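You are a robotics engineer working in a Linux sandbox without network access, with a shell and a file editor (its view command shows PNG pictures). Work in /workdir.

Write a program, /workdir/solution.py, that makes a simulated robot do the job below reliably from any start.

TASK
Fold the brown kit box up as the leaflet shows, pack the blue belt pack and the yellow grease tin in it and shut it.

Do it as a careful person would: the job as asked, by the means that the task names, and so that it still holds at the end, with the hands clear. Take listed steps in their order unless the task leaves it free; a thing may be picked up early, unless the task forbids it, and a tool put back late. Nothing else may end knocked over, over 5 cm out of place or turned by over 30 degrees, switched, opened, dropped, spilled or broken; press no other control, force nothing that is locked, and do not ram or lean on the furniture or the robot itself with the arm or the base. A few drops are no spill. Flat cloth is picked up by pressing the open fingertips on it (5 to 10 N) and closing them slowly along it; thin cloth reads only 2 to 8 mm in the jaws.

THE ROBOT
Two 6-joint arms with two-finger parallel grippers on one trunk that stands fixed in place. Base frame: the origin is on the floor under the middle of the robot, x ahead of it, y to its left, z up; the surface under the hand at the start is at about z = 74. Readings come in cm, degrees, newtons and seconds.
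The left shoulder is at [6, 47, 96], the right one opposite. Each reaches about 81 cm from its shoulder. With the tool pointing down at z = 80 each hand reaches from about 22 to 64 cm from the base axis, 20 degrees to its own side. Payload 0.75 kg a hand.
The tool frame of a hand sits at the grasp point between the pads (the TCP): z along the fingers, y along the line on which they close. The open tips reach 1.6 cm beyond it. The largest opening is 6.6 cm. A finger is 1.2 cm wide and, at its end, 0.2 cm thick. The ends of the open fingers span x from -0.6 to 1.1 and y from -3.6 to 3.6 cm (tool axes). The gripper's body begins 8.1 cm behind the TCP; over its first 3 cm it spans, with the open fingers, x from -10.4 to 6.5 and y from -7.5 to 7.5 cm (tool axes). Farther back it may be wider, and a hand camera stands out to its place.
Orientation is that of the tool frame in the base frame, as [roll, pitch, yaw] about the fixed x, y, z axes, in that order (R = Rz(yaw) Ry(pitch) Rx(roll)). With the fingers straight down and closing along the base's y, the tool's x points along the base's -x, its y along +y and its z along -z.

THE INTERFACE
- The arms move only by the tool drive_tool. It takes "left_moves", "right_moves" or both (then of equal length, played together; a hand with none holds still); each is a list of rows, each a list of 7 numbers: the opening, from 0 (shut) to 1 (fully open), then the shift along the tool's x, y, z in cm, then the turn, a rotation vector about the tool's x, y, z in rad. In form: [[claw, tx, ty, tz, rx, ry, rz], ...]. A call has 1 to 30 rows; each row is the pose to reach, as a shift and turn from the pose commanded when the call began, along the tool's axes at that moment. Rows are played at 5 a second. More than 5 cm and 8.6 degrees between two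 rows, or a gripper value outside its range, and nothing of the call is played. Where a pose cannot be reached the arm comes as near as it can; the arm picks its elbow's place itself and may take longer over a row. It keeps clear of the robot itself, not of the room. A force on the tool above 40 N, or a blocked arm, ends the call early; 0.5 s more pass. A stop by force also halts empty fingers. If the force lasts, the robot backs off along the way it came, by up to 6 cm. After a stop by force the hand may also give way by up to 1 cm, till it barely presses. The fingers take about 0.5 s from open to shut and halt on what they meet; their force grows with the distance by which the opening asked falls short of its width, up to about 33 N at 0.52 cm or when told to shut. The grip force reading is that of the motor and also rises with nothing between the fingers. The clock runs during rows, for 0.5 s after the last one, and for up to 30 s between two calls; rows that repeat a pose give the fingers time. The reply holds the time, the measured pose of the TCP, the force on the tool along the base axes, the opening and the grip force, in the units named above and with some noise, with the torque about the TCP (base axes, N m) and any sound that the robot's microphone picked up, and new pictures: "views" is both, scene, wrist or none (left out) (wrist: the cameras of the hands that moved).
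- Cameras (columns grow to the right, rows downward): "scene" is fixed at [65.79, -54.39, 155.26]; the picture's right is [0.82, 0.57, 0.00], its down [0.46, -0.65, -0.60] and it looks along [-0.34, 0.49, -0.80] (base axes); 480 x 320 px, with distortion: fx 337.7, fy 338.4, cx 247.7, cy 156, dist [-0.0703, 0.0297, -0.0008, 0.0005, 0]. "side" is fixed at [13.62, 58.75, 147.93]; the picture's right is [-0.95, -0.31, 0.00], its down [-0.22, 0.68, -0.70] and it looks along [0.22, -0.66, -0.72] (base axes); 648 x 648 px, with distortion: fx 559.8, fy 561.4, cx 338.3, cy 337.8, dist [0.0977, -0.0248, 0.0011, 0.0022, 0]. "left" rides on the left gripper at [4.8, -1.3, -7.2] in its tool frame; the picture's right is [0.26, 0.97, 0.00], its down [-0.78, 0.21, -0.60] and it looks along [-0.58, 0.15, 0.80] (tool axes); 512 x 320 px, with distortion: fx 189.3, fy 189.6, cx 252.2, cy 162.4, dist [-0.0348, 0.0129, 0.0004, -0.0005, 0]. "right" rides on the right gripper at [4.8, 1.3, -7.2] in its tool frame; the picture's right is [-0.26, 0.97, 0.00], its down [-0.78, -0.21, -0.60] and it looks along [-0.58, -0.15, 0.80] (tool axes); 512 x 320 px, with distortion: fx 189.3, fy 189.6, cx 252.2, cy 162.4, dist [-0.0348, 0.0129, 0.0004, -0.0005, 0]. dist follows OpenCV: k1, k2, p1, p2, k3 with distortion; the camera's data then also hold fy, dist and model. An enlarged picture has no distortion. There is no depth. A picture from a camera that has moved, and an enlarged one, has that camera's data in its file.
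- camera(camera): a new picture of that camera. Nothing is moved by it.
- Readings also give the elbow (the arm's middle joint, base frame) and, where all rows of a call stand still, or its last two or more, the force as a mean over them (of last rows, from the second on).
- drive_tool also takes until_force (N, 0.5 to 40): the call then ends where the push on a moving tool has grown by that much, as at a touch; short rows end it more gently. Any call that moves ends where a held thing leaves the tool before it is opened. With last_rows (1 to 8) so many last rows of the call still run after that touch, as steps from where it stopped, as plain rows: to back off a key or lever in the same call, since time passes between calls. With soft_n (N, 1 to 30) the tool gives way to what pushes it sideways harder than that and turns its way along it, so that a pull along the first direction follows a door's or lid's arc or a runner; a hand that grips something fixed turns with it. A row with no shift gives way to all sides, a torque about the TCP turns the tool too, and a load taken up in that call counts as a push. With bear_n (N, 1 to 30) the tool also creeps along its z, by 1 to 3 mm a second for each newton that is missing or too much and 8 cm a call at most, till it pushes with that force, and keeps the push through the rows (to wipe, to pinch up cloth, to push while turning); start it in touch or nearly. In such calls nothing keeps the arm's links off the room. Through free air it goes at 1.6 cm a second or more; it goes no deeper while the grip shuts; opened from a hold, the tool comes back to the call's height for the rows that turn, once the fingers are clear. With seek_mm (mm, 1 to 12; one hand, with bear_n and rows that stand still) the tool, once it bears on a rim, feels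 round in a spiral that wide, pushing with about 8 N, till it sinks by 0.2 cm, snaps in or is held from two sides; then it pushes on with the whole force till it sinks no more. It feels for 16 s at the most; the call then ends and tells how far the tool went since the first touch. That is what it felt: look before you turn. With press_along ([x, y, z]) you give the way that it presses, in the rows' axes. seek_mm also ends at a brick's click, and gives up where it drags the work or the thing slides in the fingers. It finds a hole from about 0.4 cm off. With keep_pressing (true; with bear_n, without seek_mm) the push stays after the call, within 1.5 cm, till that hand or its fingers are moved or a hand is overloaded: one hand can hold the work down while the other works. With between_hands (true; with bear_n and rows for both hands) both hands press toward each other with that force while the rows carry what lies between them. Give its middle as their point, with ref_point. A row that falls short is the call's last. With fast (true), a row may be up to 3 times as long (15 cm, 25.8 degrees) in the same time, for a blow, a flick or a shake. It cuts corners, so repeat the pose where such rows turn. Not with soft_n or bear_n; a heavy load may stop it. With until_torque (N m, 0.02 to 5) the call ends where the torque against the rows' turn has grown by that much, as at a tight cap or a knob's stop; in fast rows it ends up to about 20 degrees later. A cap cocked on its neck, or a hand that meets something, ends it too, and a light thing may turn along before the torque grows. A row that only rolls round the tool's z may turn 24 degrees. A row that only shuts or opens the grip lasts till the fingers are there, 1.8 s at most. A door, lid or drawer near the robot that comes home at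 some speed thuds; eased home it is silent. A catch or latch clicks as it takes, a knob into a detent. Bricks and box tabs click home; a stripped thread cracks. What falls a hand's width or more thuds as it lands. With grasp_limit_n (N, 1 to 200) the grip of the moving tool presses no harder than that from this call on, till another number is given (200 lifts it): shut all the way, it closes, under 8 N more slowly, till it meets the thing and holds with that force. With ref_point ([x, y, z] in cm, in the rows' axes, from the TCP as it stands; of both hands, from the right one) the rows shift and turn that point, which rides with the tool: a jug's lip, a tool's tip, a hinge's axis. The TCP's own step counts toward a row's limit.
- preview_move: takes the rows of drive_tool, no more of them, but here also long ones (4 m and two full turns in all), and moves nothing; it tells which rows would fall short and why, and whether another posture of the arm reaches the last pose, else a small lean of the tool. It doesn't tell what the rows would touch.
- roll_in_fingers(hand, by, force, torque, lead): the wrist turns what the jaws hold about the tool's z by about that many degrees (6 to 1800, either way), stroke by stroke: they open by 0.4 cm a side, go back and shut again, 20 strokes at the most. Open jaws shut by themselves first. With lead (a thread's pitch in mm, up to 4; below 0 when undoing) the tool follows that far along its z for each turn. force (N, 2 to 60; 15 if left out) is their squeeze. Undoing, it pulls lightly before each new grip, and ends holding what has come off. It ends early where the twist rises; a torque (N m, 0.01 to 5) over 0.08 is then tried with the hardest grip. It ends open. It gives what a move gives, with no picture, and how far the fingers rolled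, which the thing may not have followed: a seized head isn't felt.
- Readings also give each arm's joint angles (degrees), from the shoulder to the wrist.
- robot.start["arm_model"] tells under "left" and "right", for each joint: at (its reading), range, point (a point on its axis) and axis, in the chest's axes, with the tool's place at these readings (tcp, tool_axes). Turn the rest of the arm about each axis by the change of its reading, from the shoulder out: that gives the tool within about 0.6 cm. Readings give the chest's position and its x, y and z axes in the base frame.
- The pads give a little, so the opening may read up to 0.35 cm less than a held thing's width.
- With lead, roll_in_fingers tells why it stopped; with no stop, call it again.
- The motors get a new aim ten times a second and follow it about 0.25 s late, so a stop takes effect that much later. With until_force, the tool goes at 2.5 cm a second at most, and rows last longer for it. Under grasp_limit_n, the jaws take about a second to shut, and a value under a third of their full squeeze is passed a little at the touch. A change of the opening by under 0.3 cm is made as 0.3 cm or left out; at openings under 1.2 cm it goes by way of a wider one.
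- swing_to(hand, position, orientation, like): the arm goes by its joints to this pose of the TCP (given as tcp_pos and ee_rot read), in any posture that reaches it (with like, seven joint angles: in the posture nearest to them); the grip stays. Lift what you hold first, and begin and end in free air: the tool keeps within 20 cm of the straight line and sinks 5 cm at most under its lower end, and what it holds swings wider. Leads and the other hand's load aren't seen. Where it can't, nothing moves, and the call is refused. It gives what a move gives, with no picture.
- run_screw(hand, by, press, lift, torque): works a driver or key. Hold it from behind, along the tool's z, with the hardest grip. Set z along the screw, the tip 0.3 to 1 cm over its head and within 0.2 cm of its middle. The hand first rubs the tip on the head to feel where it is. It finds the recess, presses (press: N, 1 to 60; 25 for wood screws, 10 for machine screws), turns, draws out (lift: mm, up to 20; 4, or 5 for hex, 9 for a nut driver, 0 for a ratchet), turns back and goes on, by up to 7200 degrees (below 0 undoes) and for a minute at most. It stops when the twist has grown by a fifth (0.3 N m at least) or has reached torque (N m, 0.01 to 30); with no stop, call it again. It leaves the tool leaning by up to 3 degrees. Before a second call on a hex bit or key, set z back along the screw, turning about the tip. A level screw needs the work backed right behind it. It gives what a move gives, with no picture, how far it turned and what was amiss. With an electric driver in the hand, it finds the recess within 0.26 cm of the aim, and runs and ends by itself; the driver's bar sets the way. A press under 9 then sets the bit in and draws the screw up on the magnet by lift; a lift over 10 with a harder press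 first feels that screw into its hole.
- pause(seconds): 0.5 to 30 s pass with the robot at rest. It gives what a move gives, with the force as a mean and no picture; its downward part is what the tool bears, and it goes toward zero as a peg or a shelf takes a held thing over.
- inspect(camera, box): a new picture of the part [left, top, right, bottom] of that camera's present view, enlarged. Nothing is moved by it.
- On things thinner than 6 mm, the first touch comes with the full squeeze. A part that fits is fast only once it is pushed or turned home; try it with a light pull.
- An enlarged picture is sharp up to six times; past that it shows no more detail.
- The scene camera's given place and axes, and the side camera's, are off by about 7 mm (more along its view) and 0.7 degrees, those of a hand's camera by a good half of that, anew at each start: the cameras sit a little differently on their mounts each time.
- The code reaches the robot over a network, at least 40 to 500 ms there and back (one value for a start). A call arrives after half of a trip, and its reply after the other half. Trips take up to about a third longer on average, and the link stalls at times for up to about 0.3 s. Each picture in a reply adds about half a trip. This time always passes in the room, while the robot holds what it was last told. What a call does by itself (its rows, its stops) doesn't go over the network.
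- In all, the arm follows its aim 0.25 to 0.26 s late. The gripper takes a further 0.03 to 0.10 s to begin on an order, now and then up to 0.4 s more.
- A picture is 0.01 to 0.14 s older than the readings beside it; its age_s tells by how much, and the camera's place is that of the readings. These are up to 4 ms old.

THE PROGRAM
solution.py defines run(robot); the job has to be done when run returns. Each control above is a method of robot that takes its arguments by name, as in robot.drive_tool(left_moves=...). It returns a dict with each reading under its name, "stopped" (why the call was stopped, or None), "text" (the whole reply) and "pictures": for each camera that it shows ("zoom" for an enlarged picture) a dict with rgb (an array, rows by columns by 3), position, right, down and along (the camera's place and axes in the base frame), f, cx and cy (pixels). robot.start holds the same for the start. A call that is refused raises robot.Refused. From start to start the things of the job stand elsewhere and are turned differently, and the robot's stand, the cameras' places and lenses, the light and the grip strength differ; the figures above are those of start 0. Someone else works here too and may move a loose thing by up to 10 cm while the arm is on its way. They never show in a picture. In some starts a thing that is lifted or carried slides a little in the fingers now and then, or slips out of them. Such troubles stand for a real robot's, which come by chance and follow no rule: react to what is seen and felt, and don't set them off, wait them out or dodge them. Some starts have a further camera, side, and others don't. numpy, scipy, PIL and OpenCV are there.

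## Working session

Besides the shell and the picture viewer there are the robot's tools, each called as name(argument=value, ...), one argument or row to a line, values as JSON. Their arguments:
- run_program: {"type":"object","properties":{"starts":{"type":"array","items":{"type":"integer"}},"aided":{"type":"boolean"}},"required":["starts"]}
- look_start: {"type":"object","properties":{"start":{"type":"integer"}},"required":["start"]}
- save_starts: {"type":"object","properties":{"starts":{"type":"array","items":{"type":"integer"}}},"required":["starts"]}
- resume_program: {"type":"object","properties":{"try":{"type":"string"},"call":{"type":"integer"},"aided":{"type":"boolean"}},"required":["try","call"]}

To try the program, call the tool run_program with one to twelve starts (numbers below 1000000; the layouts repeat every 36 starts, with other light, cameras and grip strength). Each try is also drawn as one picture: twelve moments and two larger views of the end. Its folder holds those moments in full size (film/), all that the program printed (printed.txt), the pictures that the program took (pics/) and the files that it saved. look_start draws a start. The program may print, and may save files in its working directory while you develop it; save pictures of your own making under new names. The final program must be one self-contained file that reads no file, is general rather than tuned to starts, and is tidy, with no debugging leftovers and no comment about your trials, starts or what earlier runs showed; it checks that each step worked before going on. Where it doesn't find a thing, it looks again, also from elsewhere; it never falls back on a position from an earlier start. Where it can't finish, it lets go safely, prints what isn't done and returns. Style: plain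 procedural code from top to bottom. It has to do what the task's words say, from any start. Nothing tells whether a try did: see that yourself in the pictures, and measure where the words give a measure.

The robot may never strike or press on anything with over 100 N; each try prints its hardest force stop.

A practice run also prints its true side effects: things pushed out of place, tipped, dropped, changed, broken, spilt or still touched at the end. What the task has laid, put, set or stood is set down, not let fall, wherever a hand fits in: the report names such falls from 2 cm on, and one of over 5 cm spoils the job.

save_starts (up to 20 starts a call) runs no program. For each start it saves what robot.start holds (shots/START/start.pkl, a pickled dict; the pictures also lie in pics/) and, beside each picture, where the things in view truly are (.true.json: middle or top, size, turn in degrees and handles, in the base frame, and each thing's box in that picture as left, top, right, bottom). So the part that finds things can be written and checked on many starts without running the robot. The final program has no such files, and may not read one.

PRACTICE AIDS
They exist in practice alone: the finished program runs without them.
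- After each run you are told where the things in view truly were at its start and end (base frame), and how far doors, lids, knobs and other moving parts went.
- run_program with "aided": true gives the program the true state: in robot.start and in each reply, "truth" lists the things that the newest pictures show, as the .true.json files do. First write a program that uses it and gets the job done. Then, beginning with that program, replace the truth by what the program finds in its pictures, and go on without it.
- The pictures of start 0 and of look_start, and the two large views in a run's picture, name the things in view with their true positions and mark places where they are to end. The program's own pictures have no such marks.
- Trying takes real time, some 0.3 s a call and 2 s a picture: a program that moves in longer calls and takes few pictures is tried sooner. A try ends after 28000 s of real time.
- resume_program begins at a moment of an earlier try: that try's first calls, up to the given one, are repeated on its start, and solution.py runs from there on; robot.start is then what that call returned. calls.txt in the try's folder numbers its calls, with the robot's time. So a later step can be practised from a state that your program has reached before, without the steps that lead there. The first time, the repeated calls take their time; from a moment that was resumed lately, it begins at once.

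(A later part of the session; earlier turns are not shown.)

```bash
cd /workdir && cat src/a_base.py src/b_box.py src/c_move.py src/d_room.py
```

```text
"""Fold the kit box, pack the belt pack and the grease tin in it, and shut it.

Lengths are in cm. The box frame has its origin under the middle of the box's
floor, x toward the right side wall, y toward the lid and z up.
"""
import re
from itertools import product
from types import SimpleNamespace

import cv2
import numpy as np
from scipy.ndimage import map_coordinates, maximum_filter
from scipy.optimize import least_squares
from scipy.spatial import cKDTree
from scipy.spatial.distance import cdist
from scipy.spatial.transform import Rotation

TABLE = 74.0
HANDS = ("left", "right")
SIGN = {"left": -1, "right": 1}
OTHER = {"left": "right", "right": "left"}
BACK, UP = np.eye(3)[1:]

now = SimpleNamespace()  # all that is known of the robot and the work


class Trouble(Exception):
    """A step that could not be done."""


# ---------------------------------------------------------------- small geometry

def vec(*values):
    return np.array(values, float)


def length(v):
    return np.linalg.norm(v, axis=-1)


def unit(v):
    return v / length(v)[..., None]


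def turn(rotvec):
    return cv2.Rodrigues(np.asarray(rotvec, float))[0]


def rotvec_of(R):
    return Rotation.from_matrix(R).as_rotvec()


def rot_y(a):
    c, s, o = np.cos(a), np.sin(a), np.zeros(np.shape(a))
    return np.stack([c, o, s, o, o + 1, o, -s, o, c], -1).reshape(*o.shape, 3, 3)


def rot_z(a):
    c, s, o = np.cos(a), np.sin(a), np.zeros(np.shape(a))
    return np.stack([c, -s, o, s, c, o, o, o, o + 1], -1).reshape(*o.shape, 3, 3)


def frame(z, y):
    """Axes with this z, and y as near to the given one as can be."""
    x = unit(np.cross(y, z))
    return np.stack([x, np.cross(unit(z), x), unit(z)], -1)


def grid(*ranges):
    """Every combination of some values, one to a row."""
    return np.stack(np.meshgrid(*ranges, indexing="ij"), -1).reshape(-1, len(ranges)).astype(float)


DOWN = frame(-UP, vec(0, 1, 0))  # the tool's axes with the fingers straight down


# ---------------------------------------------------------------- the arms' geometry

UPPER, BEND, FORE, HAND = 30.585, np.arctan2(5.955, 30), 30.0, 19.97
Q_LOW = np.radians([-175, -104, 2, -175, -105, -175])
Q_HIGH = np.radians([175, 70, 178, 175, 126, 175])
OPENING = 6.6
TIP = vec(0.25, 0, 1.6)  # the end of the shut fingers, in tool axes


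def shoulder(hand):
    return vec(6, -47 * SIGN[hand], 96)


def links(hand, q):
    """The TCP, the tool's axes, and a point and an axis for each joint."""
    s, q = SIGN[hand], np.moveaxis(q, -1, 0)
    waist = rot_z(s * q[0])
    base = shoulder(hand) + 0 * waist[..., 2]
    elbow = base + (waist @ rot_y(q[1] + BEND))[..., 2] * UPPER
    fore = waist @ rot_y(q[1] + q[2])
    wrist = elbow + fore[..., 2] * FORE
    rolled = fore @ rot_z(s * q[3])
    R = rolled @ rot_y(q[4]) @ rot_z(s * q[5])
    points = [base, base, elbow, wrist, wrist, wrist]
    axes = [s * waist[..., 2], waist[..., 1], waist[..., 1], s * fore[..., 2], rolled[..., 1], s * R[..., 2]]
    return wrist + R[..., 2] * HAND, R, np.stack(points, -2), np.stack(axes, -2)


def forward(hand, q):
    return links(hand, q)[:2]


def inverse(hand, p, R):
    """The joint angles for a pose, with the wrist bent down; they are NaN where it is out of reach."""
    s = SIGN[hand]
    w = p - R[..., 2] * HAND - shoulder(hand)
    d = length(w)
    d = np.where((d > 8) & (d < UPPER + FORE - 0.01), d, np.nan)
    waist = np.arctan2(w[..., 1], w[..., 0])
    lift = np.arccos(w[..., 2] / d) - np.arccos((UPPER ** 2 + d * d - FORE ** 2) / (2 * UPPER * d)) - BEND
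    elbow = np.pi + BEND - np.arccos((UPPER ** 2 + FORE ** 2 - d * d) / (2 * UPPER * FORE))
    M = np.swapaxes(rot_z(waist) @ rot_y(lift + elbow), -1, -2) @ R
    return np.stack([s * waist, lift, elbow, s * np.arctan2(M[..., 1, 2], M[..., 0, 2]),
                     np.arccos(np.clip(M[..., 2, 2], -1, 1)), s * np.arctan2(M[..., 2, 1], -M[..., 2, 0])], -1)


def joint_torques(hand, q, force):
    """What a force (N) at the fingertips asks of each joint (N m)."""
    p, R, points, axes = links(hand, q)
    return np.sum(np.cross(axes, (p + R @ TIP)[..., None, :] - points) * force[..., None, :], -1) / 100


def weight_torques(hand, q):
    """What the arm's own weight puts on each joint (N m)."""
    _, R, points, axes = links(hand, q)
    base, elbow, wrist = (points[..., i, :] for i in (0, 2, 3))
    masses = [(0.8, base + 0.7 * (elbow - base), 2), (0.8, elbow + 0.55 * (wrist - elbow), 3),
              (0.85, wrist + R @ vec(-1, 0, 8.5), 6)]
    return -0.0981 * sum(np.cross(axes, centre[..., None, :] - points)[..., 2] * mass * (np.arange(6) < carried_by)
                         for mass, centre, carried_by in masses)


# ---------------------------------------------------------------- the box's geometry

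CARD = 0.3  # the card's thickness


def make_panels():
    """Each panel of the flat blank: what it hangs on, its crease, the way out from it, its outline."""
    panels = {}

    def add(name, parent, pivot, out, outline):
        outline = np.array(outline, float)
        if np.sum(outline[:, 0] * np.roll(outline[:, 1], -1) - outline[:, 1] * np.roll(outline[:, 0], -1)) < 0:
            outline = outline[::-1]
        panels[name] = SimpleNamespace(parent=parent, pivot=vec(*pivot, CARD / 2), out=vec(*out, 0),
                                       axis=vec(out[1], -out[0], 0), outline=outline)

    def strip(y0, x0, y1, x1):
        return [(x0, y0), (x1, y1), (-x1, y1), (-x0, y0)]

    add("floor", None, (0, 0), (0, 1), strip(-7.66, 9.15, 7.65, 9.15))
    add("front", "floor", (0, -7.66), (0, -1), strip(-7.66, 9.25, -12.96, 9.25))
    add("top", "front", (0, -12.96), (0, -1), strip(-12.96, 8.9, -13.64, 8.9))
    add("inner", "top", (0, -13.64), (0, -1), strip(-13.64, 8.87, -18.85, 8.6))
    add("back", "floor", (0, 7.65), (0, 1), strip(7.65, 9.2, 12.96, 9.2))
    add("lid", "back", (0, 12.96), (0, 1), strip(12.96, 8.75, 27.25, 8.75))
    add("flap", "lid", (0, 27.25), (0, 1), strip(27.25, 8.25, 31.7, 7.05))
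    ear = [(9.55, 7.32), (14.32, 7.32), (14.32, 11.27), (13.3, 13.25), (9.55, 13.25)]
    wing = [(8.7, 13.5), (9.65, 13.73), (10.53, 14.3), (11.43, 15.27), (12.38, 16.73), (13.25, 18.48),
            (13.25, 24.8), (8.7, 26.6)]
    for s in (1, -1):
        add(("side", s), "floor", (9.15 * s, 0), (s, 0),
            [(9.15 * s, -7.32), (14.5 * s, -7.32), (14.5 * s, 7.32), (9.15 * s, 7.32)])
        for end in (1, -1):
            add(("ear", s, end), ("side", s), (11.9 * s, 7.32 * end), (0, end), [(x * s, y * end) for x, y in ear])
        add(("wing", s), "lid", (8.7 * s, 20), (s, 0), [(x * s, y) for x, y in wing])
    return panels


PANELS = make_panels()
SIDES, WINGS = ([(name, s) for s in (1, -1)] for name in ("side", "wing"))
EARS = [("ear", s, end) for s, end in product((1, -1), repeat=2)]


def kind(name):
    return name if isinstance(name, str) else name[0]


def chain(name):
    """A panel and all that it hangs on."""
    return [name] + chain(PANELS[name].parent) if name else []


def rolled(front, bend):
    """The creases of the front wall, with its inner wall bent over by so much in all."""
    return {"front": front, "top": bend / 2, "inner": bend / 2}


def ears_of(name, angle):
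    return {ear: angle for ear in EARS if PANELS[ear].parent == name}


def placements(angles):
    """For each panel the turn and shift that take it from the flat blank to its folded place."""
    placed = {"floor": (np.eye(3), np.zeros(3))}
    for name, panel in PANELS.items():
        if panel.parent:
            R, t = placed[panel.parent]
            fold = turn(panel.axis * np.radians(angles[name]))
            placed[name] = R @ fold, t + R @ (panel.pivot - fold @ panel.pivot)
    return placed


def box_axes(pose=None):
    x, y, yaw = now.box if pose is None else pose
    return rot_z(yaw), vec(x, y, TABLE)


def world(x, y, z):
    """A point of the box frame in the base frame."""
    R, t = box_axes()
    return t + R @ vec(x, y, z)


def way(x, y, z):
    """A direction of the box frame in the base frame."""
    return box_axes()[0] @ vec(x, y, z)


def in_box(p):
    R, t = box_axes()
    return (p - t) @ R


# ---------------------------------------------------------------- moving the arms

STIFFNESS = vec(100, 265, 227, 100, 95, 15)  # N m per rad
SAG = np.radians([0, 0.145, 0.17, 0.6, 1.0, 1.0])  # rad per N m of the arm's weight
STICK = np.radians([0.22, 0.75, 0.42, 0.15, 0.11, 0.33])  # how far friction holds each joint back


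def read_joints(hand):
    """The motors' angles, taken from the TCP's reading since that has more digits."""
    r = now.reading
    rough = np.radians(np.delete(r[hand + "_joint angles"], 2))
    R = Rotation.from_euler("xyz", r[hand + "_ee_rot"], degrees=True).as_matrix()
    fine = inverse(hand, vec(*r[hand + "_tcp_pos"]), R)
    return fine if np.abs(fine - rough).max() < 0.005 else rough


def true_joints(hand):
    return read_joints(hand) + now.arm[hand].offset


def jaws(hand):
    return now.reading[hand + "_gripper_width"]


def tip_at(hand, side=0):
    """Where the end of the fingers is, in the box frame: their middle, or the finger on one side."""
    p, R = forward(hand, true_joints(hand))
    return in_box(p + R @ (TIP + vec(0, side * jaws(hand) / 2, 0)))


def take_over(hand):
    """Start following an arm from where it rests; a swing on the spot makes its commanded pose known."""
    arm = now.arm[hand]
    q = read_joints(hand)
    p, R = forward(hand, q - SAG * weight_torques(hand, q))
    now.reading = now.robot.swing_to(hand=hand, position=p.tolist(),
                                     orientation=Rotation.from_matrix(R).as_euler("xyz", degrees=True).tolist())
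    arm.commanded = p, R
    arm.q = true_joints(hand)
    arm.grip = min(1.0, jaws(hand) / (OPENING - 0.05))
    arm.drift = np.zeros(6)
    arm.push = np.zeros(3)


def step(q, grip, push=(0, 0, 0)):
    """One row of a path: joint angles, the opening (0 to 1) and a force to exert."""
    return SimpleNamespace(q=q, grip=grip, push=vec(*push))


def line(hand, poses, pace=1.0, start=None):
    """Rows along straight lines through poses: (TCP, axes, opening), or with a force as a fourth."""
    last = start or now.arm[hand]
    grip, push = last.grip, last.push
    p, R = forward(hand, last.q)
    path = []
    for p1, R1, grip1, *force in poses:
        push1 = force[0] if force else np.zeros(3)
        swing = rotvec_of(R.T @ R1)
        n = int(max(length(p1 - p) / pace, np.degrees(length(swing)) / min(6, 5 * pace),
                    length(push1 - push) / 4, abs(grip1 - grip) / 0.3) - 1e-3) + 1
        ks = np.arange(1, n + 1) / n
        qs = inverse(hand, p + ks[:, None] * (p1 - p), np.array([R @ turn(k * swing) for k in ks]))
        if np.isnan(qs).any():
            raise Trouble("the %s hand can't reach" % hand)
        path += [step(q, grip + k * (grip1 - grip), push + k * (push1 - push)) for q, k in zip(qs, ks)]
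        p, R, grip, push = p1, R1, grip1, push1
    return path


def glide(hand, q0, q1, grip):
    """Rows along a straight line in the joints."""
    p, R = forward(hand, np.linspace(q0, q1, 9))
    far = length(np.diff(p, axis=0)).max() * 8
    wide = length(rotvec_of(np.swapaxes(R[:-1], 1, 2) @ R[1:])).max() * 8
    n = int(max(far / 3.5, np.degrees(wide) / 7)) + 1
    return [step(q, grip) for q in np.linspace(q0, q1, n + 1)[1:]]


def aims(hand, path):
    """The poses to command so that the soft, sticking joints follow a path, and each joint's way of moving."""
    arm = now.arm[hand]
    q = np.array([row.q for row in path])
    load = joint_torques(hand, q, np.array([row.push for row in path])) / STIFFNESS
    drifts = [arm.drift]
    for change in np.diff(np.vstack([arm.q, q]), axis=0):
        drifts.append(np.clip(drifts[-1] + change / np.radians(0.1), -1, 1))
    drifts = np.array(drifts[1:])
    return list(zip(*forward(hand, q - arm.offset - SAG * weight_torques(hand, q) + STICK * drifts + load), drifts))


def play(paths, rest=1, carrying=False):
    """Play paths of one or both hands together; `rest` more rows let them settle."""
    count = max(len(path) for path in paths.values()) + rest
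    paths = {hand: path + path[-1:] * (count - len(path)) for hand, path in paths.items()}
    wanted = {hand: aims(hand, path) for hand, path in paths.items()}
    rows = []
    before = {hand: now.arm[hand].commanded for hand in paths}
    for i in range(count):
        shifts = {h: (wanted[h][i][0] - before[h][0], rotvec_of(before[h][1].T @ wanted[h][i][1])) for h in paths}
        n = int(max(max(length(d) / 4.8, np.degrees(length(w)) / 8.3) for d, w in shifts.values())) + 1
        for k in np.arange(1, n + 1) / n:
            rows.append((i, {h: (before[h][0] + k * d, before[h][1] @ turn(k * w)) for h, (d, w) in shifts.items()}))
        before = rows[-1][1]
    for first in range(0, len(rows), 30):
        part = rows[first:first + 30]
        moves = {}
        for hand, path in paths.items():
            p0, R0 = now.arm[hand].commanded
            moves[hand + "_moves"] = [[float(np.clip(path[i].grip, 0, 1)), *(R0.T @ (poses[hand][0] - p0)).tolist(),
                                       *rotvec_of(R0.T @ poses[hand][1]).tolist()] for i, poses in part]
        now.reading = now.robot.drive_tool(**moves, views="none")
        now.clicks += sum(said.count("click") for said in re.findall("heard:.*", now.reading["text"]))
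        why = now.reading["stopped"] or "".join(re.findall("out of reach.*", now.reading["text"])[:1])
        if why:
            for hand in paths:
                take_over(hand)
            if carrying or "left the tool" not in why:  # card that slides between the fingers counts as held
                raise Trouble("a hand was " + why)
            i = part[min(int(re.search(r"\d+", why).group()), len(part)) - 1][0]
            return play({hand: path[i:] for hand, path in paths.items()}, 0)
        i, poses = part[-1]
        for hand, path in paths.items():
            arm = now.arm[hand]
            arm.commanded, arm.drift = poses[hand], wanted[hand][i][2]
            arm.q, arm.grip, arm.push = path[i].q, path[i].grip, path[i].push


# ---------------------------------------------------------------- keeping clear of things

# An arm is a row of balls: three for each finger, the camera, the gripper's body, and the forearm.
FINGER_BALLS = [(0.25, 0.3, 0.4, 0.75), (0.2, 0.7, -1.8, 1.4), (0.2, 1.2, -5, 2.2)]
HAND_BALLS = np.array([(x, s * y, z, r) for s in (1, -1) for x, y, z, r in FINGER_BALLS]
                      + [(4.8, 0, -8.2, 1.8)] + [(0, y, -9.6, 2.2) for y in (-5.5, -2.7, 0, 2.7, 5.5)]
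                      + [(-8.6, 0, -11.5, 3), (-4.5, 0, -12.5, 2.5), (0, 0, -13, 3.6), (0, 0, -17, 3.2)])
RADII = np.r_[HAND_BALLS[:, 3], np.full(7, 3.3)]
PLATE = vec(17, 83.5)  # the front and the top of the plate that the arms stand on; they keep 1 cm off it


def hand_balls(hand, p, R, grip):
    local = HAND_BALLS[:, :3] + np.zeros(np.shape(grip) + (1, 1))
    local[..., :6, 1] += np.multiply.outer(grip, vec(1, 1, 1, -1, -1, -1) * OPENING / 2)
    local[..., 6, 1] = 1.3 * SIGN[hand]
    return p[..., None, :] + local @ np.swapaxes(R, -1, -2)


def balls(hand, q, grip):
    p, R, points, _ = links(hand, q)
    forearm = np.linspace(points[..., 3, :], points[..., 2, :], 7, axis=-2)
    return np.concatenate([hand_balls(hand, p, R, grip), forearm], -2)


def arm_gap(ones, others):
    """How far each of some postures of one arm stays from all of some postures of the other."""
    gaps = cdist(ones.reshape(-1, 3), others.reshape(-1, 3)) - np.resize(RADII, others.size // 3)
    return (gaps.min(1).reshape(ones.shape[:-1]) - RADII).min(-1)


def leaflet_gap(points):
    """How far points are from the leaflet and the stand behind it."""
    if now.leaflet is None:
        return np.full(points.shape[:-1], np.inf)
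    local = (points - now.leaflet.foot) @ now.leaflet.axes
    local[..., 0] = np.abs(local[..., 0])
    return length(np.maximum(local - (21.3, 29.8, 0), 0)) - now.leaflet.doubt


def thing_gap(thing, points):
    local = np.abs((points - vec(*thing.pose[:2], TABLE)) @ rot_z(thing.pose[2]))
    return length(np.maximum(local - thing.size * (0.5, 0.5, 1), 0))


def room_gap(centres, things=None):
    """How far an arm's balls stay from the table, the robot's plate, the leaflet and the loose things."""
    x, z = centres[..., 0], centres[..., 2]
    gaps = [np.where(np.arange(len(RADII)) < 6, np.inf, z - TABLE), leaflet_gap(centres),
            np.hypot(np.maximum(x - PLATE[0], 0), np.maximum(z - PLATE[1], 0)) - 1]
    gaps += [thing_gap(thing, centres) + 0.3 for thing in (now.things if things is None else things)]
    return (np.min(gaps, 0) - RADII).min(-1)


def make_patches():
    """Points spread over each panel."""
    patches = {}
    for name, panel in PANELS.items():
        low, high = panel.outline.min(0), panel.outline.max(0)
        spots = grid(*(np.linspace(a + 0.01, b - 0.01, int((b - a) / 0.8) + 2) for a, b in zip(low, high)))
        patches[name] = np.array([(u, v, CARD / 2) for u, v in spots
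                                  if cv2.pointPolygonTest(panel.outline.astype(np.float32), (u, v), True) > -0.3])
    return patches


PATCHES = make_patches()


def card_points(bends=None, skip=()):
    """Points all over the card, in the box frame, with some creases changed and what hangs on others left out."""
    return np.vstack([PATCHES[name] @ A.T + b for name, (A, b) in placements({**now.angles, **(bends or {})}).items()
                      if not set(chain(name)) & set(skip)])


def raised(points):
    return cKDTree(np.vstack([points[points[:, 2] > 0.7], (0, 0, -99)]))


def card_gap(centres, card, touchable=None):
    """How far balls in the box frame stay from the raised card; the fingers may have less of it to avoid."""
    def gap(tree, part):
        return (tree.query(centres[..., part, :], distance_upper_bound=9)[0] - RADII[part]).min(-1)

    return np.minimum(gap(touchable or card, slice(6)) + 0.6, gap(card, slice(6, centres.shape[-2])))


def joint_cost(q):
    """How awkward postures are (near a limit, or with a straight elbow or wrist): 0 when easy."""
    margin = np.degrees(np.minimum(q - Q_LOW - np.radians([0, 0, 21, 0, 116, 0]), Q_HIGH - q).min(-1)) - 7
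    cost = np.maximum(0, 1 - margin / 18) + 0.1 * np.maximum(0, np.abs(q[..., 3]) - 1) + 0.05 * np.abs(q[..., 5])
    return np.where(margin >= 0, cost, np.inf)


def tightness(gap, enough):
    return np.where(gap < 0, np.inf, 2 * np.maximum(0, 1 - gap / enough) ** 2)


def free_gap(hand, q, grip, card):
    """How close postures come to anything at all, the other arm included."""
    other = now.arm[OTHER[hand]]
    centres = balls(hand, q, grip)
    return np.min([arm_gap(centres, balls(OTHER[hand], other.q, other.grip)) - 1, room_gap(centres),
                   card_gap(in_box(centres), card), centres[..., :6, 2].min(-1) - TABLE - 1], 0)


def rest_joints(hand, x=30, y=36, z=100):
    return inverse(hand, vec(x, -y * SIGN[hand], z), DOWN)


def ways_out(hand, q, grip):
    """Short paths from a posture up into free air."""
    p, R = forward(hand, q)
    start = step(q, grip)
    yield [start]
    for height, direction in product((4, 8, 12, 17), (UP, -R[:, 2])):
        try:
            path = [start] + line(hand, [(p + direction * height, R, grip)], 2.0, start)
        except Trouble:
            continue
        qs = np.array([row.q for row in path])
        if np.minimum(qs - Q_LOW, Q_HIGH - qs).min() > 0.02 and np.abs(np.diff(qs, axis=0)).max() < 0.5:
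            yield path


def route(hand, q, grip):
    """A path to a posture that keeps clear of everything, as far as its two ends allow."""
    def gap(path):
        return free_gap(hand, np.array([row.q for row in path]), np.array([row.grip for row in path]), card).min()

    arm, card = now.arm[hand], raised(card_points())
    ends = []
    for end in ((arm.q, arm.grip), (q, grip)):
        paths = list(ways_out(hand, *end))
        allowed = min(1.0, gap(paths[0])) - 0.15
        ends.append([(path, len(path) + 40 * max(0, allowed - gap(path))) for path in paths])
    vias = [[]] + [[rest_joints(hand, *place)] for place in ((34, 22, 98), (30, 36, 100), (30, 40, 108))]
    options = [(a + b + 12 * i, up, via, down[::-1]) for (up, a), (down, b) in product(*ends)
               for i, via in enumerate(vias)]
    best = np.inf, None
    for cost, up, via, down in sorted(options, key=lambda option: option[0]):
        if cost >= best[0]:
            break
        qs = [up[-1].q, *via, down[0].q]
        across = [row for a, b in zip(qs, qs[1:]) for row in glide(hand, a, b, grip)]
        cost += 40 * max(0, 2 - gap(up[-1:] + across))
        if cost < best[0]:
            best = cost, up[1:] + across + down[1:]
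    return best[1]


def travel(hand, q, grip, rest=0):
    """Move through free air to a posture and check that the arm got there."""
    play({hand: route(hand, q, grip)}, rest)
    if length(forward(hand, true_joints(hand))[0] - forward(hand, q)[0]) > 2:
        raise Trouble("the %s arm was held up on its way" % hand)


def let_go(hand):
    """Ease off, and lift the fingers from what they pressed on."""
    arm = now.arm[hand]
    if arm.hold:
        p, R = forward(hand, true_joints(hand))
        arm.hold = None
        play({hand: line(hand, [(p + UP * 0.1, R, arm.grip), (p + UP * 1.6, R, arm.grip)])}, rest=0)


def retire(hand):
    let_go(hand)
    if np.abs(now.arm[hand].q - rest_joints(hand)).max() > 0.1:
        travel(hand, rest_joints(hand), 1)
```

```bash
cd /workdir && cat src/e_see.py
```

```text
# ---------------------------------------------------------------- pictures

def project(cam, points):
    """Pixels of points that are given in the camera's axes."""
    z = np.maximum(points[..., 2], 0.01)
    x, y = points[..., 0] / z, points[..., 1] / z
    k1, k2, p1, p2, k3 = cam["dist"]
    r2 = np.minimum(x * x + y * y, 3)
    k = 1 + r2 * (k1 + r2 * (k2 + r2 * k3))
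    return np.stack([cam["f"] * (x * k + 2 * p1 * x * y + p2 * (r2 + 2 * x * x)) + cam["cx"],
                     cam["fy"] * (y * k + p1 * (r2 + 2 * y * y) + 2 * p2 * x * y) + cam["cy"]], -1)


def sample(image, pixels, order=1):
    return map_coordinates(image, [pixels[..., 1], pixels[..., 0]], order=order)


def given_pose(cam):
    return vec(*cam["position"]), np.column_stack([cam["right"], cam["down"], cam["along"]])


def note_camera(hand, cam):
    """Keep a hand camera's lens and its given place on the tool."""
    p, R = forward(hand, read_joints(hand))
    eye, axes = given_pose(cam)
    now.arm[hand].camera = SimpleNamespace(cam=cam, at=(eye - p) @ R, axes=R.T @ axes, error=np.zeros(6))


def camera_pose(hand, q, error=None):
    camera = now.arm[hand].camera
    error = camera.error if error is None else error
    p, R = forward(hand, q)
    return p + R @ (camera.at + camera.axes @ error[:3]), R @ (camera.axes @ turn(error[3:]))


def past_fingers(hand, width):
    """Which pixels of a hand's camera look past its own fingers."""
    camera = now.arm[hand].camera
    clear = np.zeros(camera.cam["rgb"].shape[:2], np.uint8)
    clear[2:-2, 2:-2] = 1
    finger = np.vstack([grid((-0.9, 1.4), (-0.3, 0.6), (1.9,)), grid((-2.6, 2.6), (-0.3, 3.5), (-4.5,))])
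    for side in (1, -1):
        pixels = project(camera.cam, ((finger + (0, width / 2, 0)) * (1, side, 1) - camera.at) @ camera.axes)
        cv2.fillConvexPoly(clear, cv2.convexHull(pixels.astype(np.int32)), 0)
    return clear


def develop(hand, cam):
    """A hand camera's picture in white balance, with how the arms stood when it was taken."""
    rgb = cv2.GaussianBlur(cam["rgb"].astype(np.float32), (0, 0), 0.7) + 8
    tint = np.log(rgb / rgb[..., 1:2])
    grey = (rgb[..., 1] > 55) & (np.abs(tint[..., 0] - tint[..., 2]) < 0.3)
    if grey.any():
        rgb /= np.exp(np.median(tint[grey], axis=0))
    camera, other = now.arm[hand].camera, now.arm[OTHER[hand]]
    eye, axes = given_pose(cam)
    R = axes @ camera.axes.T
    return SimpleNamespace(hand=hand, cam=cam, q=inverse(hand, eye - R @ camera.at, R), rgb=rgb,
                           warmth=np.log(rgb[..., 0] / rgb[..., 2]), brown=rgb[..., 0] - rgb[..., 2],
                           clear=past_fingers(hand, jaws(hand)) * (rgb.max(-1) > 34),
                           beside=balls(OTHER[hand], other.q, other.grip))


def shoot(hand):
    return develop(hand, now.robot.camera(camera=hand)["pictures"][hand])


def viewpoint(shot):
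    return camera_pose(shot.hand, shot.q + now.arm[shot.hand].offset)


def pixels_of(shot, points):
    eye, axes = viewpoint(shot)
    return project(shot.cam, (points - eye) @ axes)


def in_sight(eye, points, beside):
    """Which points are hidden neither by the other arm, nor by the robot's plate, nor by the leaflet."""
    rays = points - eye
    along = np.maximum(unit(rays) @ (beside - eye).T, 0)
    free = (length(beside - eye) ** 2 - along ** 2 > (RADII + 1) ** 2).all(-1)
    free &= (eye[0] + rays[..., 0] * (PLATE[1] - eye[2]) / rays[..., 2] > PLATE[0]) | (points[..., 2] > PLATE[1])
    return free & np.all([leaflet_gap(eye + k * rays) > 0 for k in (0.7, 0.85, 1)], 0)


def cardness(shot, pixels):
    """From -1 where a picture is grey to 1 where it has the colour of card; 0 where it doesn't tell."""
    return sample(np.clip((shot.warmth - 0.22) / 0.12, -1, 1) * shot.clear, pixels)


# ---------------------------------------------------------------- seeing the box

REACH = 45  # outlines are drawn this far from the box's middle


def make_rim():
    """Points along the panels' edges: their panel, and their place on both faces, twice a little apart."""
    names, points = [], []
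    for name, panel in PANELS.items():
        for a, b in zip(panel.outline, np.roll(panel.outline, -1, 0)):
            for t in np.arange(0.35, length(b - a) - 0.25, 0.5):
                p, ahead = a + unit(b - a) * t, a + unit(b - a) * (t + 0.05)
                if not (p[1] < -18.8 and 3.1 < abs(p[0]) < 7.1):  # the tabs stand out here
                    names.append(list(PANELS).index(name))
                    points.append([(*spot, z) for z in (0, CARD) for spot in (p, ahead)])
    return np.array(names), np.array(points)


RIM_PANEL, RIM = make_rim()


def folded(panels, points, angles):
    turns, shifts = (np.array(column)[panels] for column in zip(*placements(angles).values()))
    return points @ np.swapaxes(turns, 1, 2) + shifts[:, None]


def shadow(eye, points):
    """The places on the table that lie behind points, seen from an eye; all in the box frame."""
    return eye[:2] + (points[..., :2] - eye[:2]) * eye[2] / np.maximum(eye[2] - points[..., 2:], 3)


def silhouette(eye, angles, cell):
    """A map of the table in the box frame, with 1 where the card hides it from an eye."""
    mask = np.zeros((int(2 * REACH / cell) + 1,) * 2, np.uint8)
    for name, (A, b) in placements(angles).items():
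        corners = np.array([(*spot, z) for spot in PANELS[name].outline for z in (0, CARD)]) @ A.T + b
        cv2.fillConvexPoly(mask, cv2.convexHull((16 * (shadow(eye, corners) + REACH) / cell).astype(np.int32)), 1, 8, 4)
    return mask


def outline(eye, angles):
    """The rim points that an eye sees against the table: panel, place when flat, place now, and the way out."""
    placed = folded(RIM_PANEL, RIM, angles)
    spots, mask = shadow(eye, placed), silhouette(eye, angles, 0.1)
    across = unit((spots[:, 1] - spots[:, 0]) @ vec(0, 1, -1, 0).reshape(2, 2) + 1e-9)
    found = []
    for out in (across, -across):
        face = 2 * (np.sum((spots[:, 2] - spots[:, 0]) * out, -1) > 0)
        each = np.arange(len(face))
        covered = [sample(mask, (spots[each, face] + d * out + REACH) / 0.1, 0) for d in (-0.7, -0.2, 0.2, 0.6, 1.1)]
        keep = (np.transpose(covered) == (1, 1, 0, 0, 0)).all(-1)
        found.append([column[keep] for column in (RIM_PANEL, RIM[each, face], placed[each, face], out)])
    return [np.concatenate(column) for column in zip(*found)]


def ground(shot, pose, cell, reach=REACH):
    """What a picture says of card on the table round a pose, as a map."""
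    R, t = box_axes(pose)
    steps = np.arange(int(2 * reach / cell) + 1) * cell - reach
    points = grid(steps, steps, (0,))[:, (1, 0, 2)] @ R.T + t
    told = cardness(shot, pixels_of(shot, points)) * in_sight(viewpoint(shot)[0], points, shot.beside)
    return told.reshape(len(steps), -1).astype(np.float32)


def matches(shot, pose, turns, far):
    """How well the card's silhouette fits a picture for some turns, and shifts in cm up to far, from a pose."""
    told = ground(shot, (*pose[:2], 0), 1, REACH + far)
    scores = []
    for yaw in pose[2] + turns:
        R, t = box_axes((*pose[:2], yaw))
        mask = silhouette((viewpoint(shot)[0] - t) @ R, now.angles, 0.25).astype(np.float32)
        mask = cv2.warpAffine(mask, cv2.getRotationMatrix2D((4 * REACH,) * 2, -np.degrees(yaw), 1), mask.shape)
        mask = cv2.blur(2 * mask - cv2.dilate(mask, np.ones((21, 21))), (4, 4))[::4, ::4]
        scores.append(cv2.matchTemplate(told, np.ascontiguousarray(mask), cv2.TM_CCORR))
    return np.array(scores)


def best_match(scores, pose, turns):
    k, row, column = np.unravel_index(scores.argmax(), scores.shape)
    far = scores.shape[1] // 2
    return pose + (column - far, row - far, turns[k])


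def search(shot, pose, far):
    turns = np.radians(np.arange(-4, 5) * far / 3)
    return best_match(matches(shot, pose, turns, far), pose, turns)


def shapes(name):
    """The angles that a crease may have, together with those of the creases that bend along with it."""
    if name in ("front", "top"):
        return [rolled(*angles) for angles in grid(range(0, 91, 6), range(0, 181, 10))]
    if name in ("back", "lid"):
        return [{"back": back, "lid": lid} for back, lid in grid(range(0, 91, 6), range(0, 91, 6))]
    if name in SIDES:  # creasing a side levers its ears back
        return [{name: angle, **ears_of(name, ears)} for angle, ears in grid(range(0, 101, 4), range(0, -51, -10))]
    return [{name: angle} for angle in np.arange(-52.0 if name in EARS else 0.0, 112, 4)]


def guess_shape(shot, name, expected):
    """The shape in which the silhouette fits a picture best (in doubt, the one that is expected),
    and by how many square cm it fits better than with the first crease at quite another angle."""
    told, eye, options = ground(shot, now.box, 0.3), in_box(viewpoint(shot)[0]), shapes(name)
    angles, expected = np.array([list(shape.values()) for shape in options]), [expected[key] for key in options[0]]
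    scores = 0.3 ** 2 * vec(*(np.sum(told * silhouette(eye, {**now.angles, **shape}, 0.3)) for shape in options))
    best = np.argmax(scores - 0.04 * np.abs(angles - expected).sum(1))
    rivals = (np.abs(angles[:, 0] - angles[best, 0]) > 25) & (angles[:, 0] <= max(expected[0], 50))
    return options[best], scores[best] - scores[rivals].max(initial=-np.inf)


def find_edges(shot, pixels, normals, reach):
    """The nearest fall from brown to grey across each of some places in a picture, and whether there is one."""
    steps = np.arange(-reach - 1, reach + 1.01, 0.5)
    lines = pixels[:, None] + normals[:, None] * steps[:, None]
    profile = sample(shot.brown, lines)
    fall = profile[:, :-4] - profile[:, 4:]
    inside, outside = (cardness(shot, lines[:, 2:-2] + d * normals[:, None]) for d in (-2.5, 3))
    best = np.clip((fall * (inside > 0) * (outside < 0)).argmax(1), 1, fall.shape[1] - 2)
    before, peak, after = (fall[np.arange(len(best)), best + k] for k in (-1, 0, 1))
    fine = np.clip((before - after) / (2 * (before - 2 * peak + after) - 1e-6), -1, 1)
    edges = pixels + normals * (steps[best + 2] + fine / 2)[:, None]
    return edges, (peak > 5) & (cardness(shot, edges - 2.5 * normals) > 0) & (cardness(shot, edges + 3 * normals) < 0)


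def fit_outline(shot, pose, doubt, loose=()):
    """Lay the card's outline on the edges in a picture, by a small motion of it and by bending loose creases."""
    R, t = box_axes(pose)
    eye, axes = viewpoint(shot)
    doubt = np.r_[doubt, np.full(len(loose), 4.0)]

    def bent(x):
        return {**now.angles, **{name: now.angles[name] + change for name, change in zip(loose, x[6:])}}

    def pixels(x, points):
        return project(shot.cam, ((points @ turn(np.radians(x[3:6])).T + x[:3]) @ R.T + t - eye) @ axes)

    def misses(x):
        at = pixels(x, folded(panels[good], flat[good, None], bent(x))[:, 0])
        return np.r_[np.sum((at - edges[good]) * normals[good], -1), x / doubt]

    x = np.zeros(len(doubt))
    for reach in (12, 7, 4, 2.5):
        local_eye = ((eye - t) @ R - x[:3]) @ turn(np.radians(x[3:6]))
        panels, flat, points, out = outline(local_eye, bent(x))
        behind = shadow(local_eye, points)
        at, ahead = (pixels(x, np.c_[behind + d, np.zeros(len(out))]) for d in (0, out[:, ::-1] * (-0.05, 0.05)))
        normals = unit((ahead - at)[:, ::-1] * (1, -1) + 1e-9)
        normals *= np.sign(np.sum(normals * (pixels(x, np.c_[behind + 0.1 * out, np.zeros(len(out))]) - at), -1))[:, None]
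        shown = sample(shot.clear, at + 4 * normals, 0) * sample(shot.clear, at - 3 * normals, 0) > 0
        shown &= in_sight(eye, points @ R.T + t, shot.beside)
        edges, good = find_edges(shot, at, normals, reach)
        good &= shown
        fit = least_squares(misses, x, loss="cauchy", f_scale=max(0.5, reach / 4), x_scale=doubt, xtol=1e-3, ftol=1e-4)
        x = fit.x
    close = np.abs(fit.fun[:-len(x)]) < 1.2
    return SimpleNamespace(shot=shot, axes=R @ turn(np.radians(x[3:6])), origin=t + R @ x[:3], angles=bent(x),
                           information=fit.jac.T @ fit.jac, count=close.sum(), share=close.sum() / (shown.sum() + 5),
                           panels=panels[good][close])


def pose_of(fit):
    """Where on the table a fitted outline lies."""
    yaw = np.arctan2(-fit.axes[0, 1], fit.axes[1, 1])
    return vec(*fit.origin[:2], now.box[2] + (yaw - now.box[2] + np.pi) % (2 * np.pi) - np.pi)


# ---------------------------------------------------------------- seeing the leaflet and the loose things

SIZES = {"belt pack": vec(10, 4.8, 2), "grease tin": vec(4.7, 4.7, 2)}


def find_leaflet(shots, doubt):
    """Find the leaflet by its print: three rows of three brown drawings with white between them."""
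    def slope(yaw):
        return rot_z(yaw) @ turn((np.radians(63), 0, 0))

    drawings = (grid((-13.3, 0, 13.3), (4.7, 13.9, 22.8), (0,))[:, None] + grid((-1.3, 1.3), (-1, 1), (0,)))
    white = np.vstack([grid((-19.7, -6.7, 6.7, 19.7), np.linspace(1.5, 26, 7), (0,)),
                       grid((-16, -11, -3, 3, 11, 16), (9.3, 18.4), (0,))])
    spots = np.vstack([drawings.reshape(-1, 3), white])
    signs = np.where(np.arange(len(spots)) < 36, 1, -1)

    def scores(poses):
        points = np.c_[poses[:, :2], np.full(len(poses), TABLE)][:, None] + spots @ np.swapaxes(slope(poses[:, 2]), 1, 2)
        told = np.array([cardness(shot, pixels_of(shot, points)) for shot in shots])
        return (told.sum(0) / (np.abs(told).sum(0) + 0.5)) @ signs / len(spots)

    poses = grid(np.arange(36, 80, 2.0), np.arange(-30, 54, 2.0), np.radians(np.arange(-126, -20, 7)))
    for size in (1, 0.4, 0):
        merit = scores(poses)
        best = poses[np.argsort(-merit)[:8]]
        poses = (best[:, None] + size * grid(*[np.linspace(-1.4, 1.4, 5)] * 2, np.radians(np.linspace(-4, 4, 5))))
        poses = poses.reshape(-1, 3)
    x, y, yaw = best.mean(0)
    return SimpleNamespace(foot=vec(x, y, TABLE), axes=slope(yaw), doubt=doubt)


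def spot_thing(shot, name):
    """The pose of the belt pack or the grease tin where a picture shows all of it, else None."""
    red, green, blue = np.moveaxis(shot.rgb, -1, 0)
    tinted = (blue > 1.45 * red) & (blue > 1.2 * green) if name == "belt pack" else (green > 2.2 * blue) & (red > green)
    mask = cv2.morphologyEx((tinted * shot.clear).astype(np.uint8), cv2.MORPH_CLOSE, np.ones((3, 3)))
    (eye, axes), cam, size = viewpoint(shot), shot.cam, SIZES[name]
    lens = vec(cam["f"], 0, cam["cx"], 0, cam["fy"], cam["cy"], 0, 0, 1).reshape(3, 3)
    fingers = 1 - past_fingers(shot.hand, OPENING)
    for contour in sorted(cv2.findContours(mask, cv2.RETR_EXTERNAL, cv2.CHAIN_APPROX_NONE)[0], key=len)[:-6:-1]:
        hull = cv2.convexHull(contour)[:, 0]
        rays = np.c_[cv2.undistortPoints(hull[:, None].astype(float), lens, vec(*cam["dist"]))[:, 0], np.ones(len(hull))]
        rays = rays @ axes.T
        if len(contour) < 30 or rays[:, 2].max() > -0.3 or sample(cv2.dilate(fingers, np.ones((5, 5))), hull, 0).any():
            continue
        points = eye + rays * (TABLE + size[2] / 2 - eye[2]) / rays[:, 2:]
        centre, sides, angle = cv2.minAreaRect(points[:, :2].astype(np.float32))
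        excess = np.sort(sides)[::-1] - size[:2]
        if excess.min() > -0.9 and excess.max() < 2.2 and in_sight(eye, points, shot.beside).all():
            return SimpleNamespace(name=name, size=size, pose=vec(*centre, np.radians(angle + 90 * (sides[0] < sides[1]))),
                                   slant=length(eye[:2] - centre) / (eye[2] - TABLE))
    return None


def find_table_edge(shots):
    """The table's near edge, as a straight step in brightness that all pictures put in the same place,
    and along its axes the part of the table that is known from what lies on it."""
    R, t = box_axes()
    lying = np.vstack([card_points() @ R.T + t] + [vec(*thing.pose[:2], TABLE) for thing in now.things])
    best = -np.inf, None
    for heading in np.arctan2(*now.leaflet.axes[1::-1, 1]) + np.radians(np.arange(-18, 19, 1.5)):
        axes = rot_z(heading)
        nearest = (lying @ axes[:, 0]).min()
        inward = np.arange(nearest - 24, nearest + 2, 0.3)
        points = (grid(inward, t @ axes[:, 1] + np.arange(-45, 25, 2.0), (TABLE,)) @ axes.T).reshape(len(inward), -1, 3)
        total, count = 0, 0
        for shot in shots:
            pixels = pixels_of(shot, points)
            grey = (cardness(shot, pixels) < -0.5) & in_sight(viewpoint(shot)[0], points, shot.beside)
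            light = np.log(sample(shot.rgb[..., 1], pixels) + 1)
            both = grey[:-4] & grey[4:]
            total, count = total + both * np.clip(light[4:] - light[:-4], -0.2, 0.2), count + both
        step = np.abs(total / (count + 1)).sum(1) / ((count > 0).sum(1) + 8)
        if step.max() > best[0]:
            best = step.max(), axes, inward[step.argmax() + 2]
    _, axes, distance = best
    return SimpleNamespace(axes=axes, distance=distance, low=(lying @ axes).min(0), high=(lying @ axes).max(0))
```

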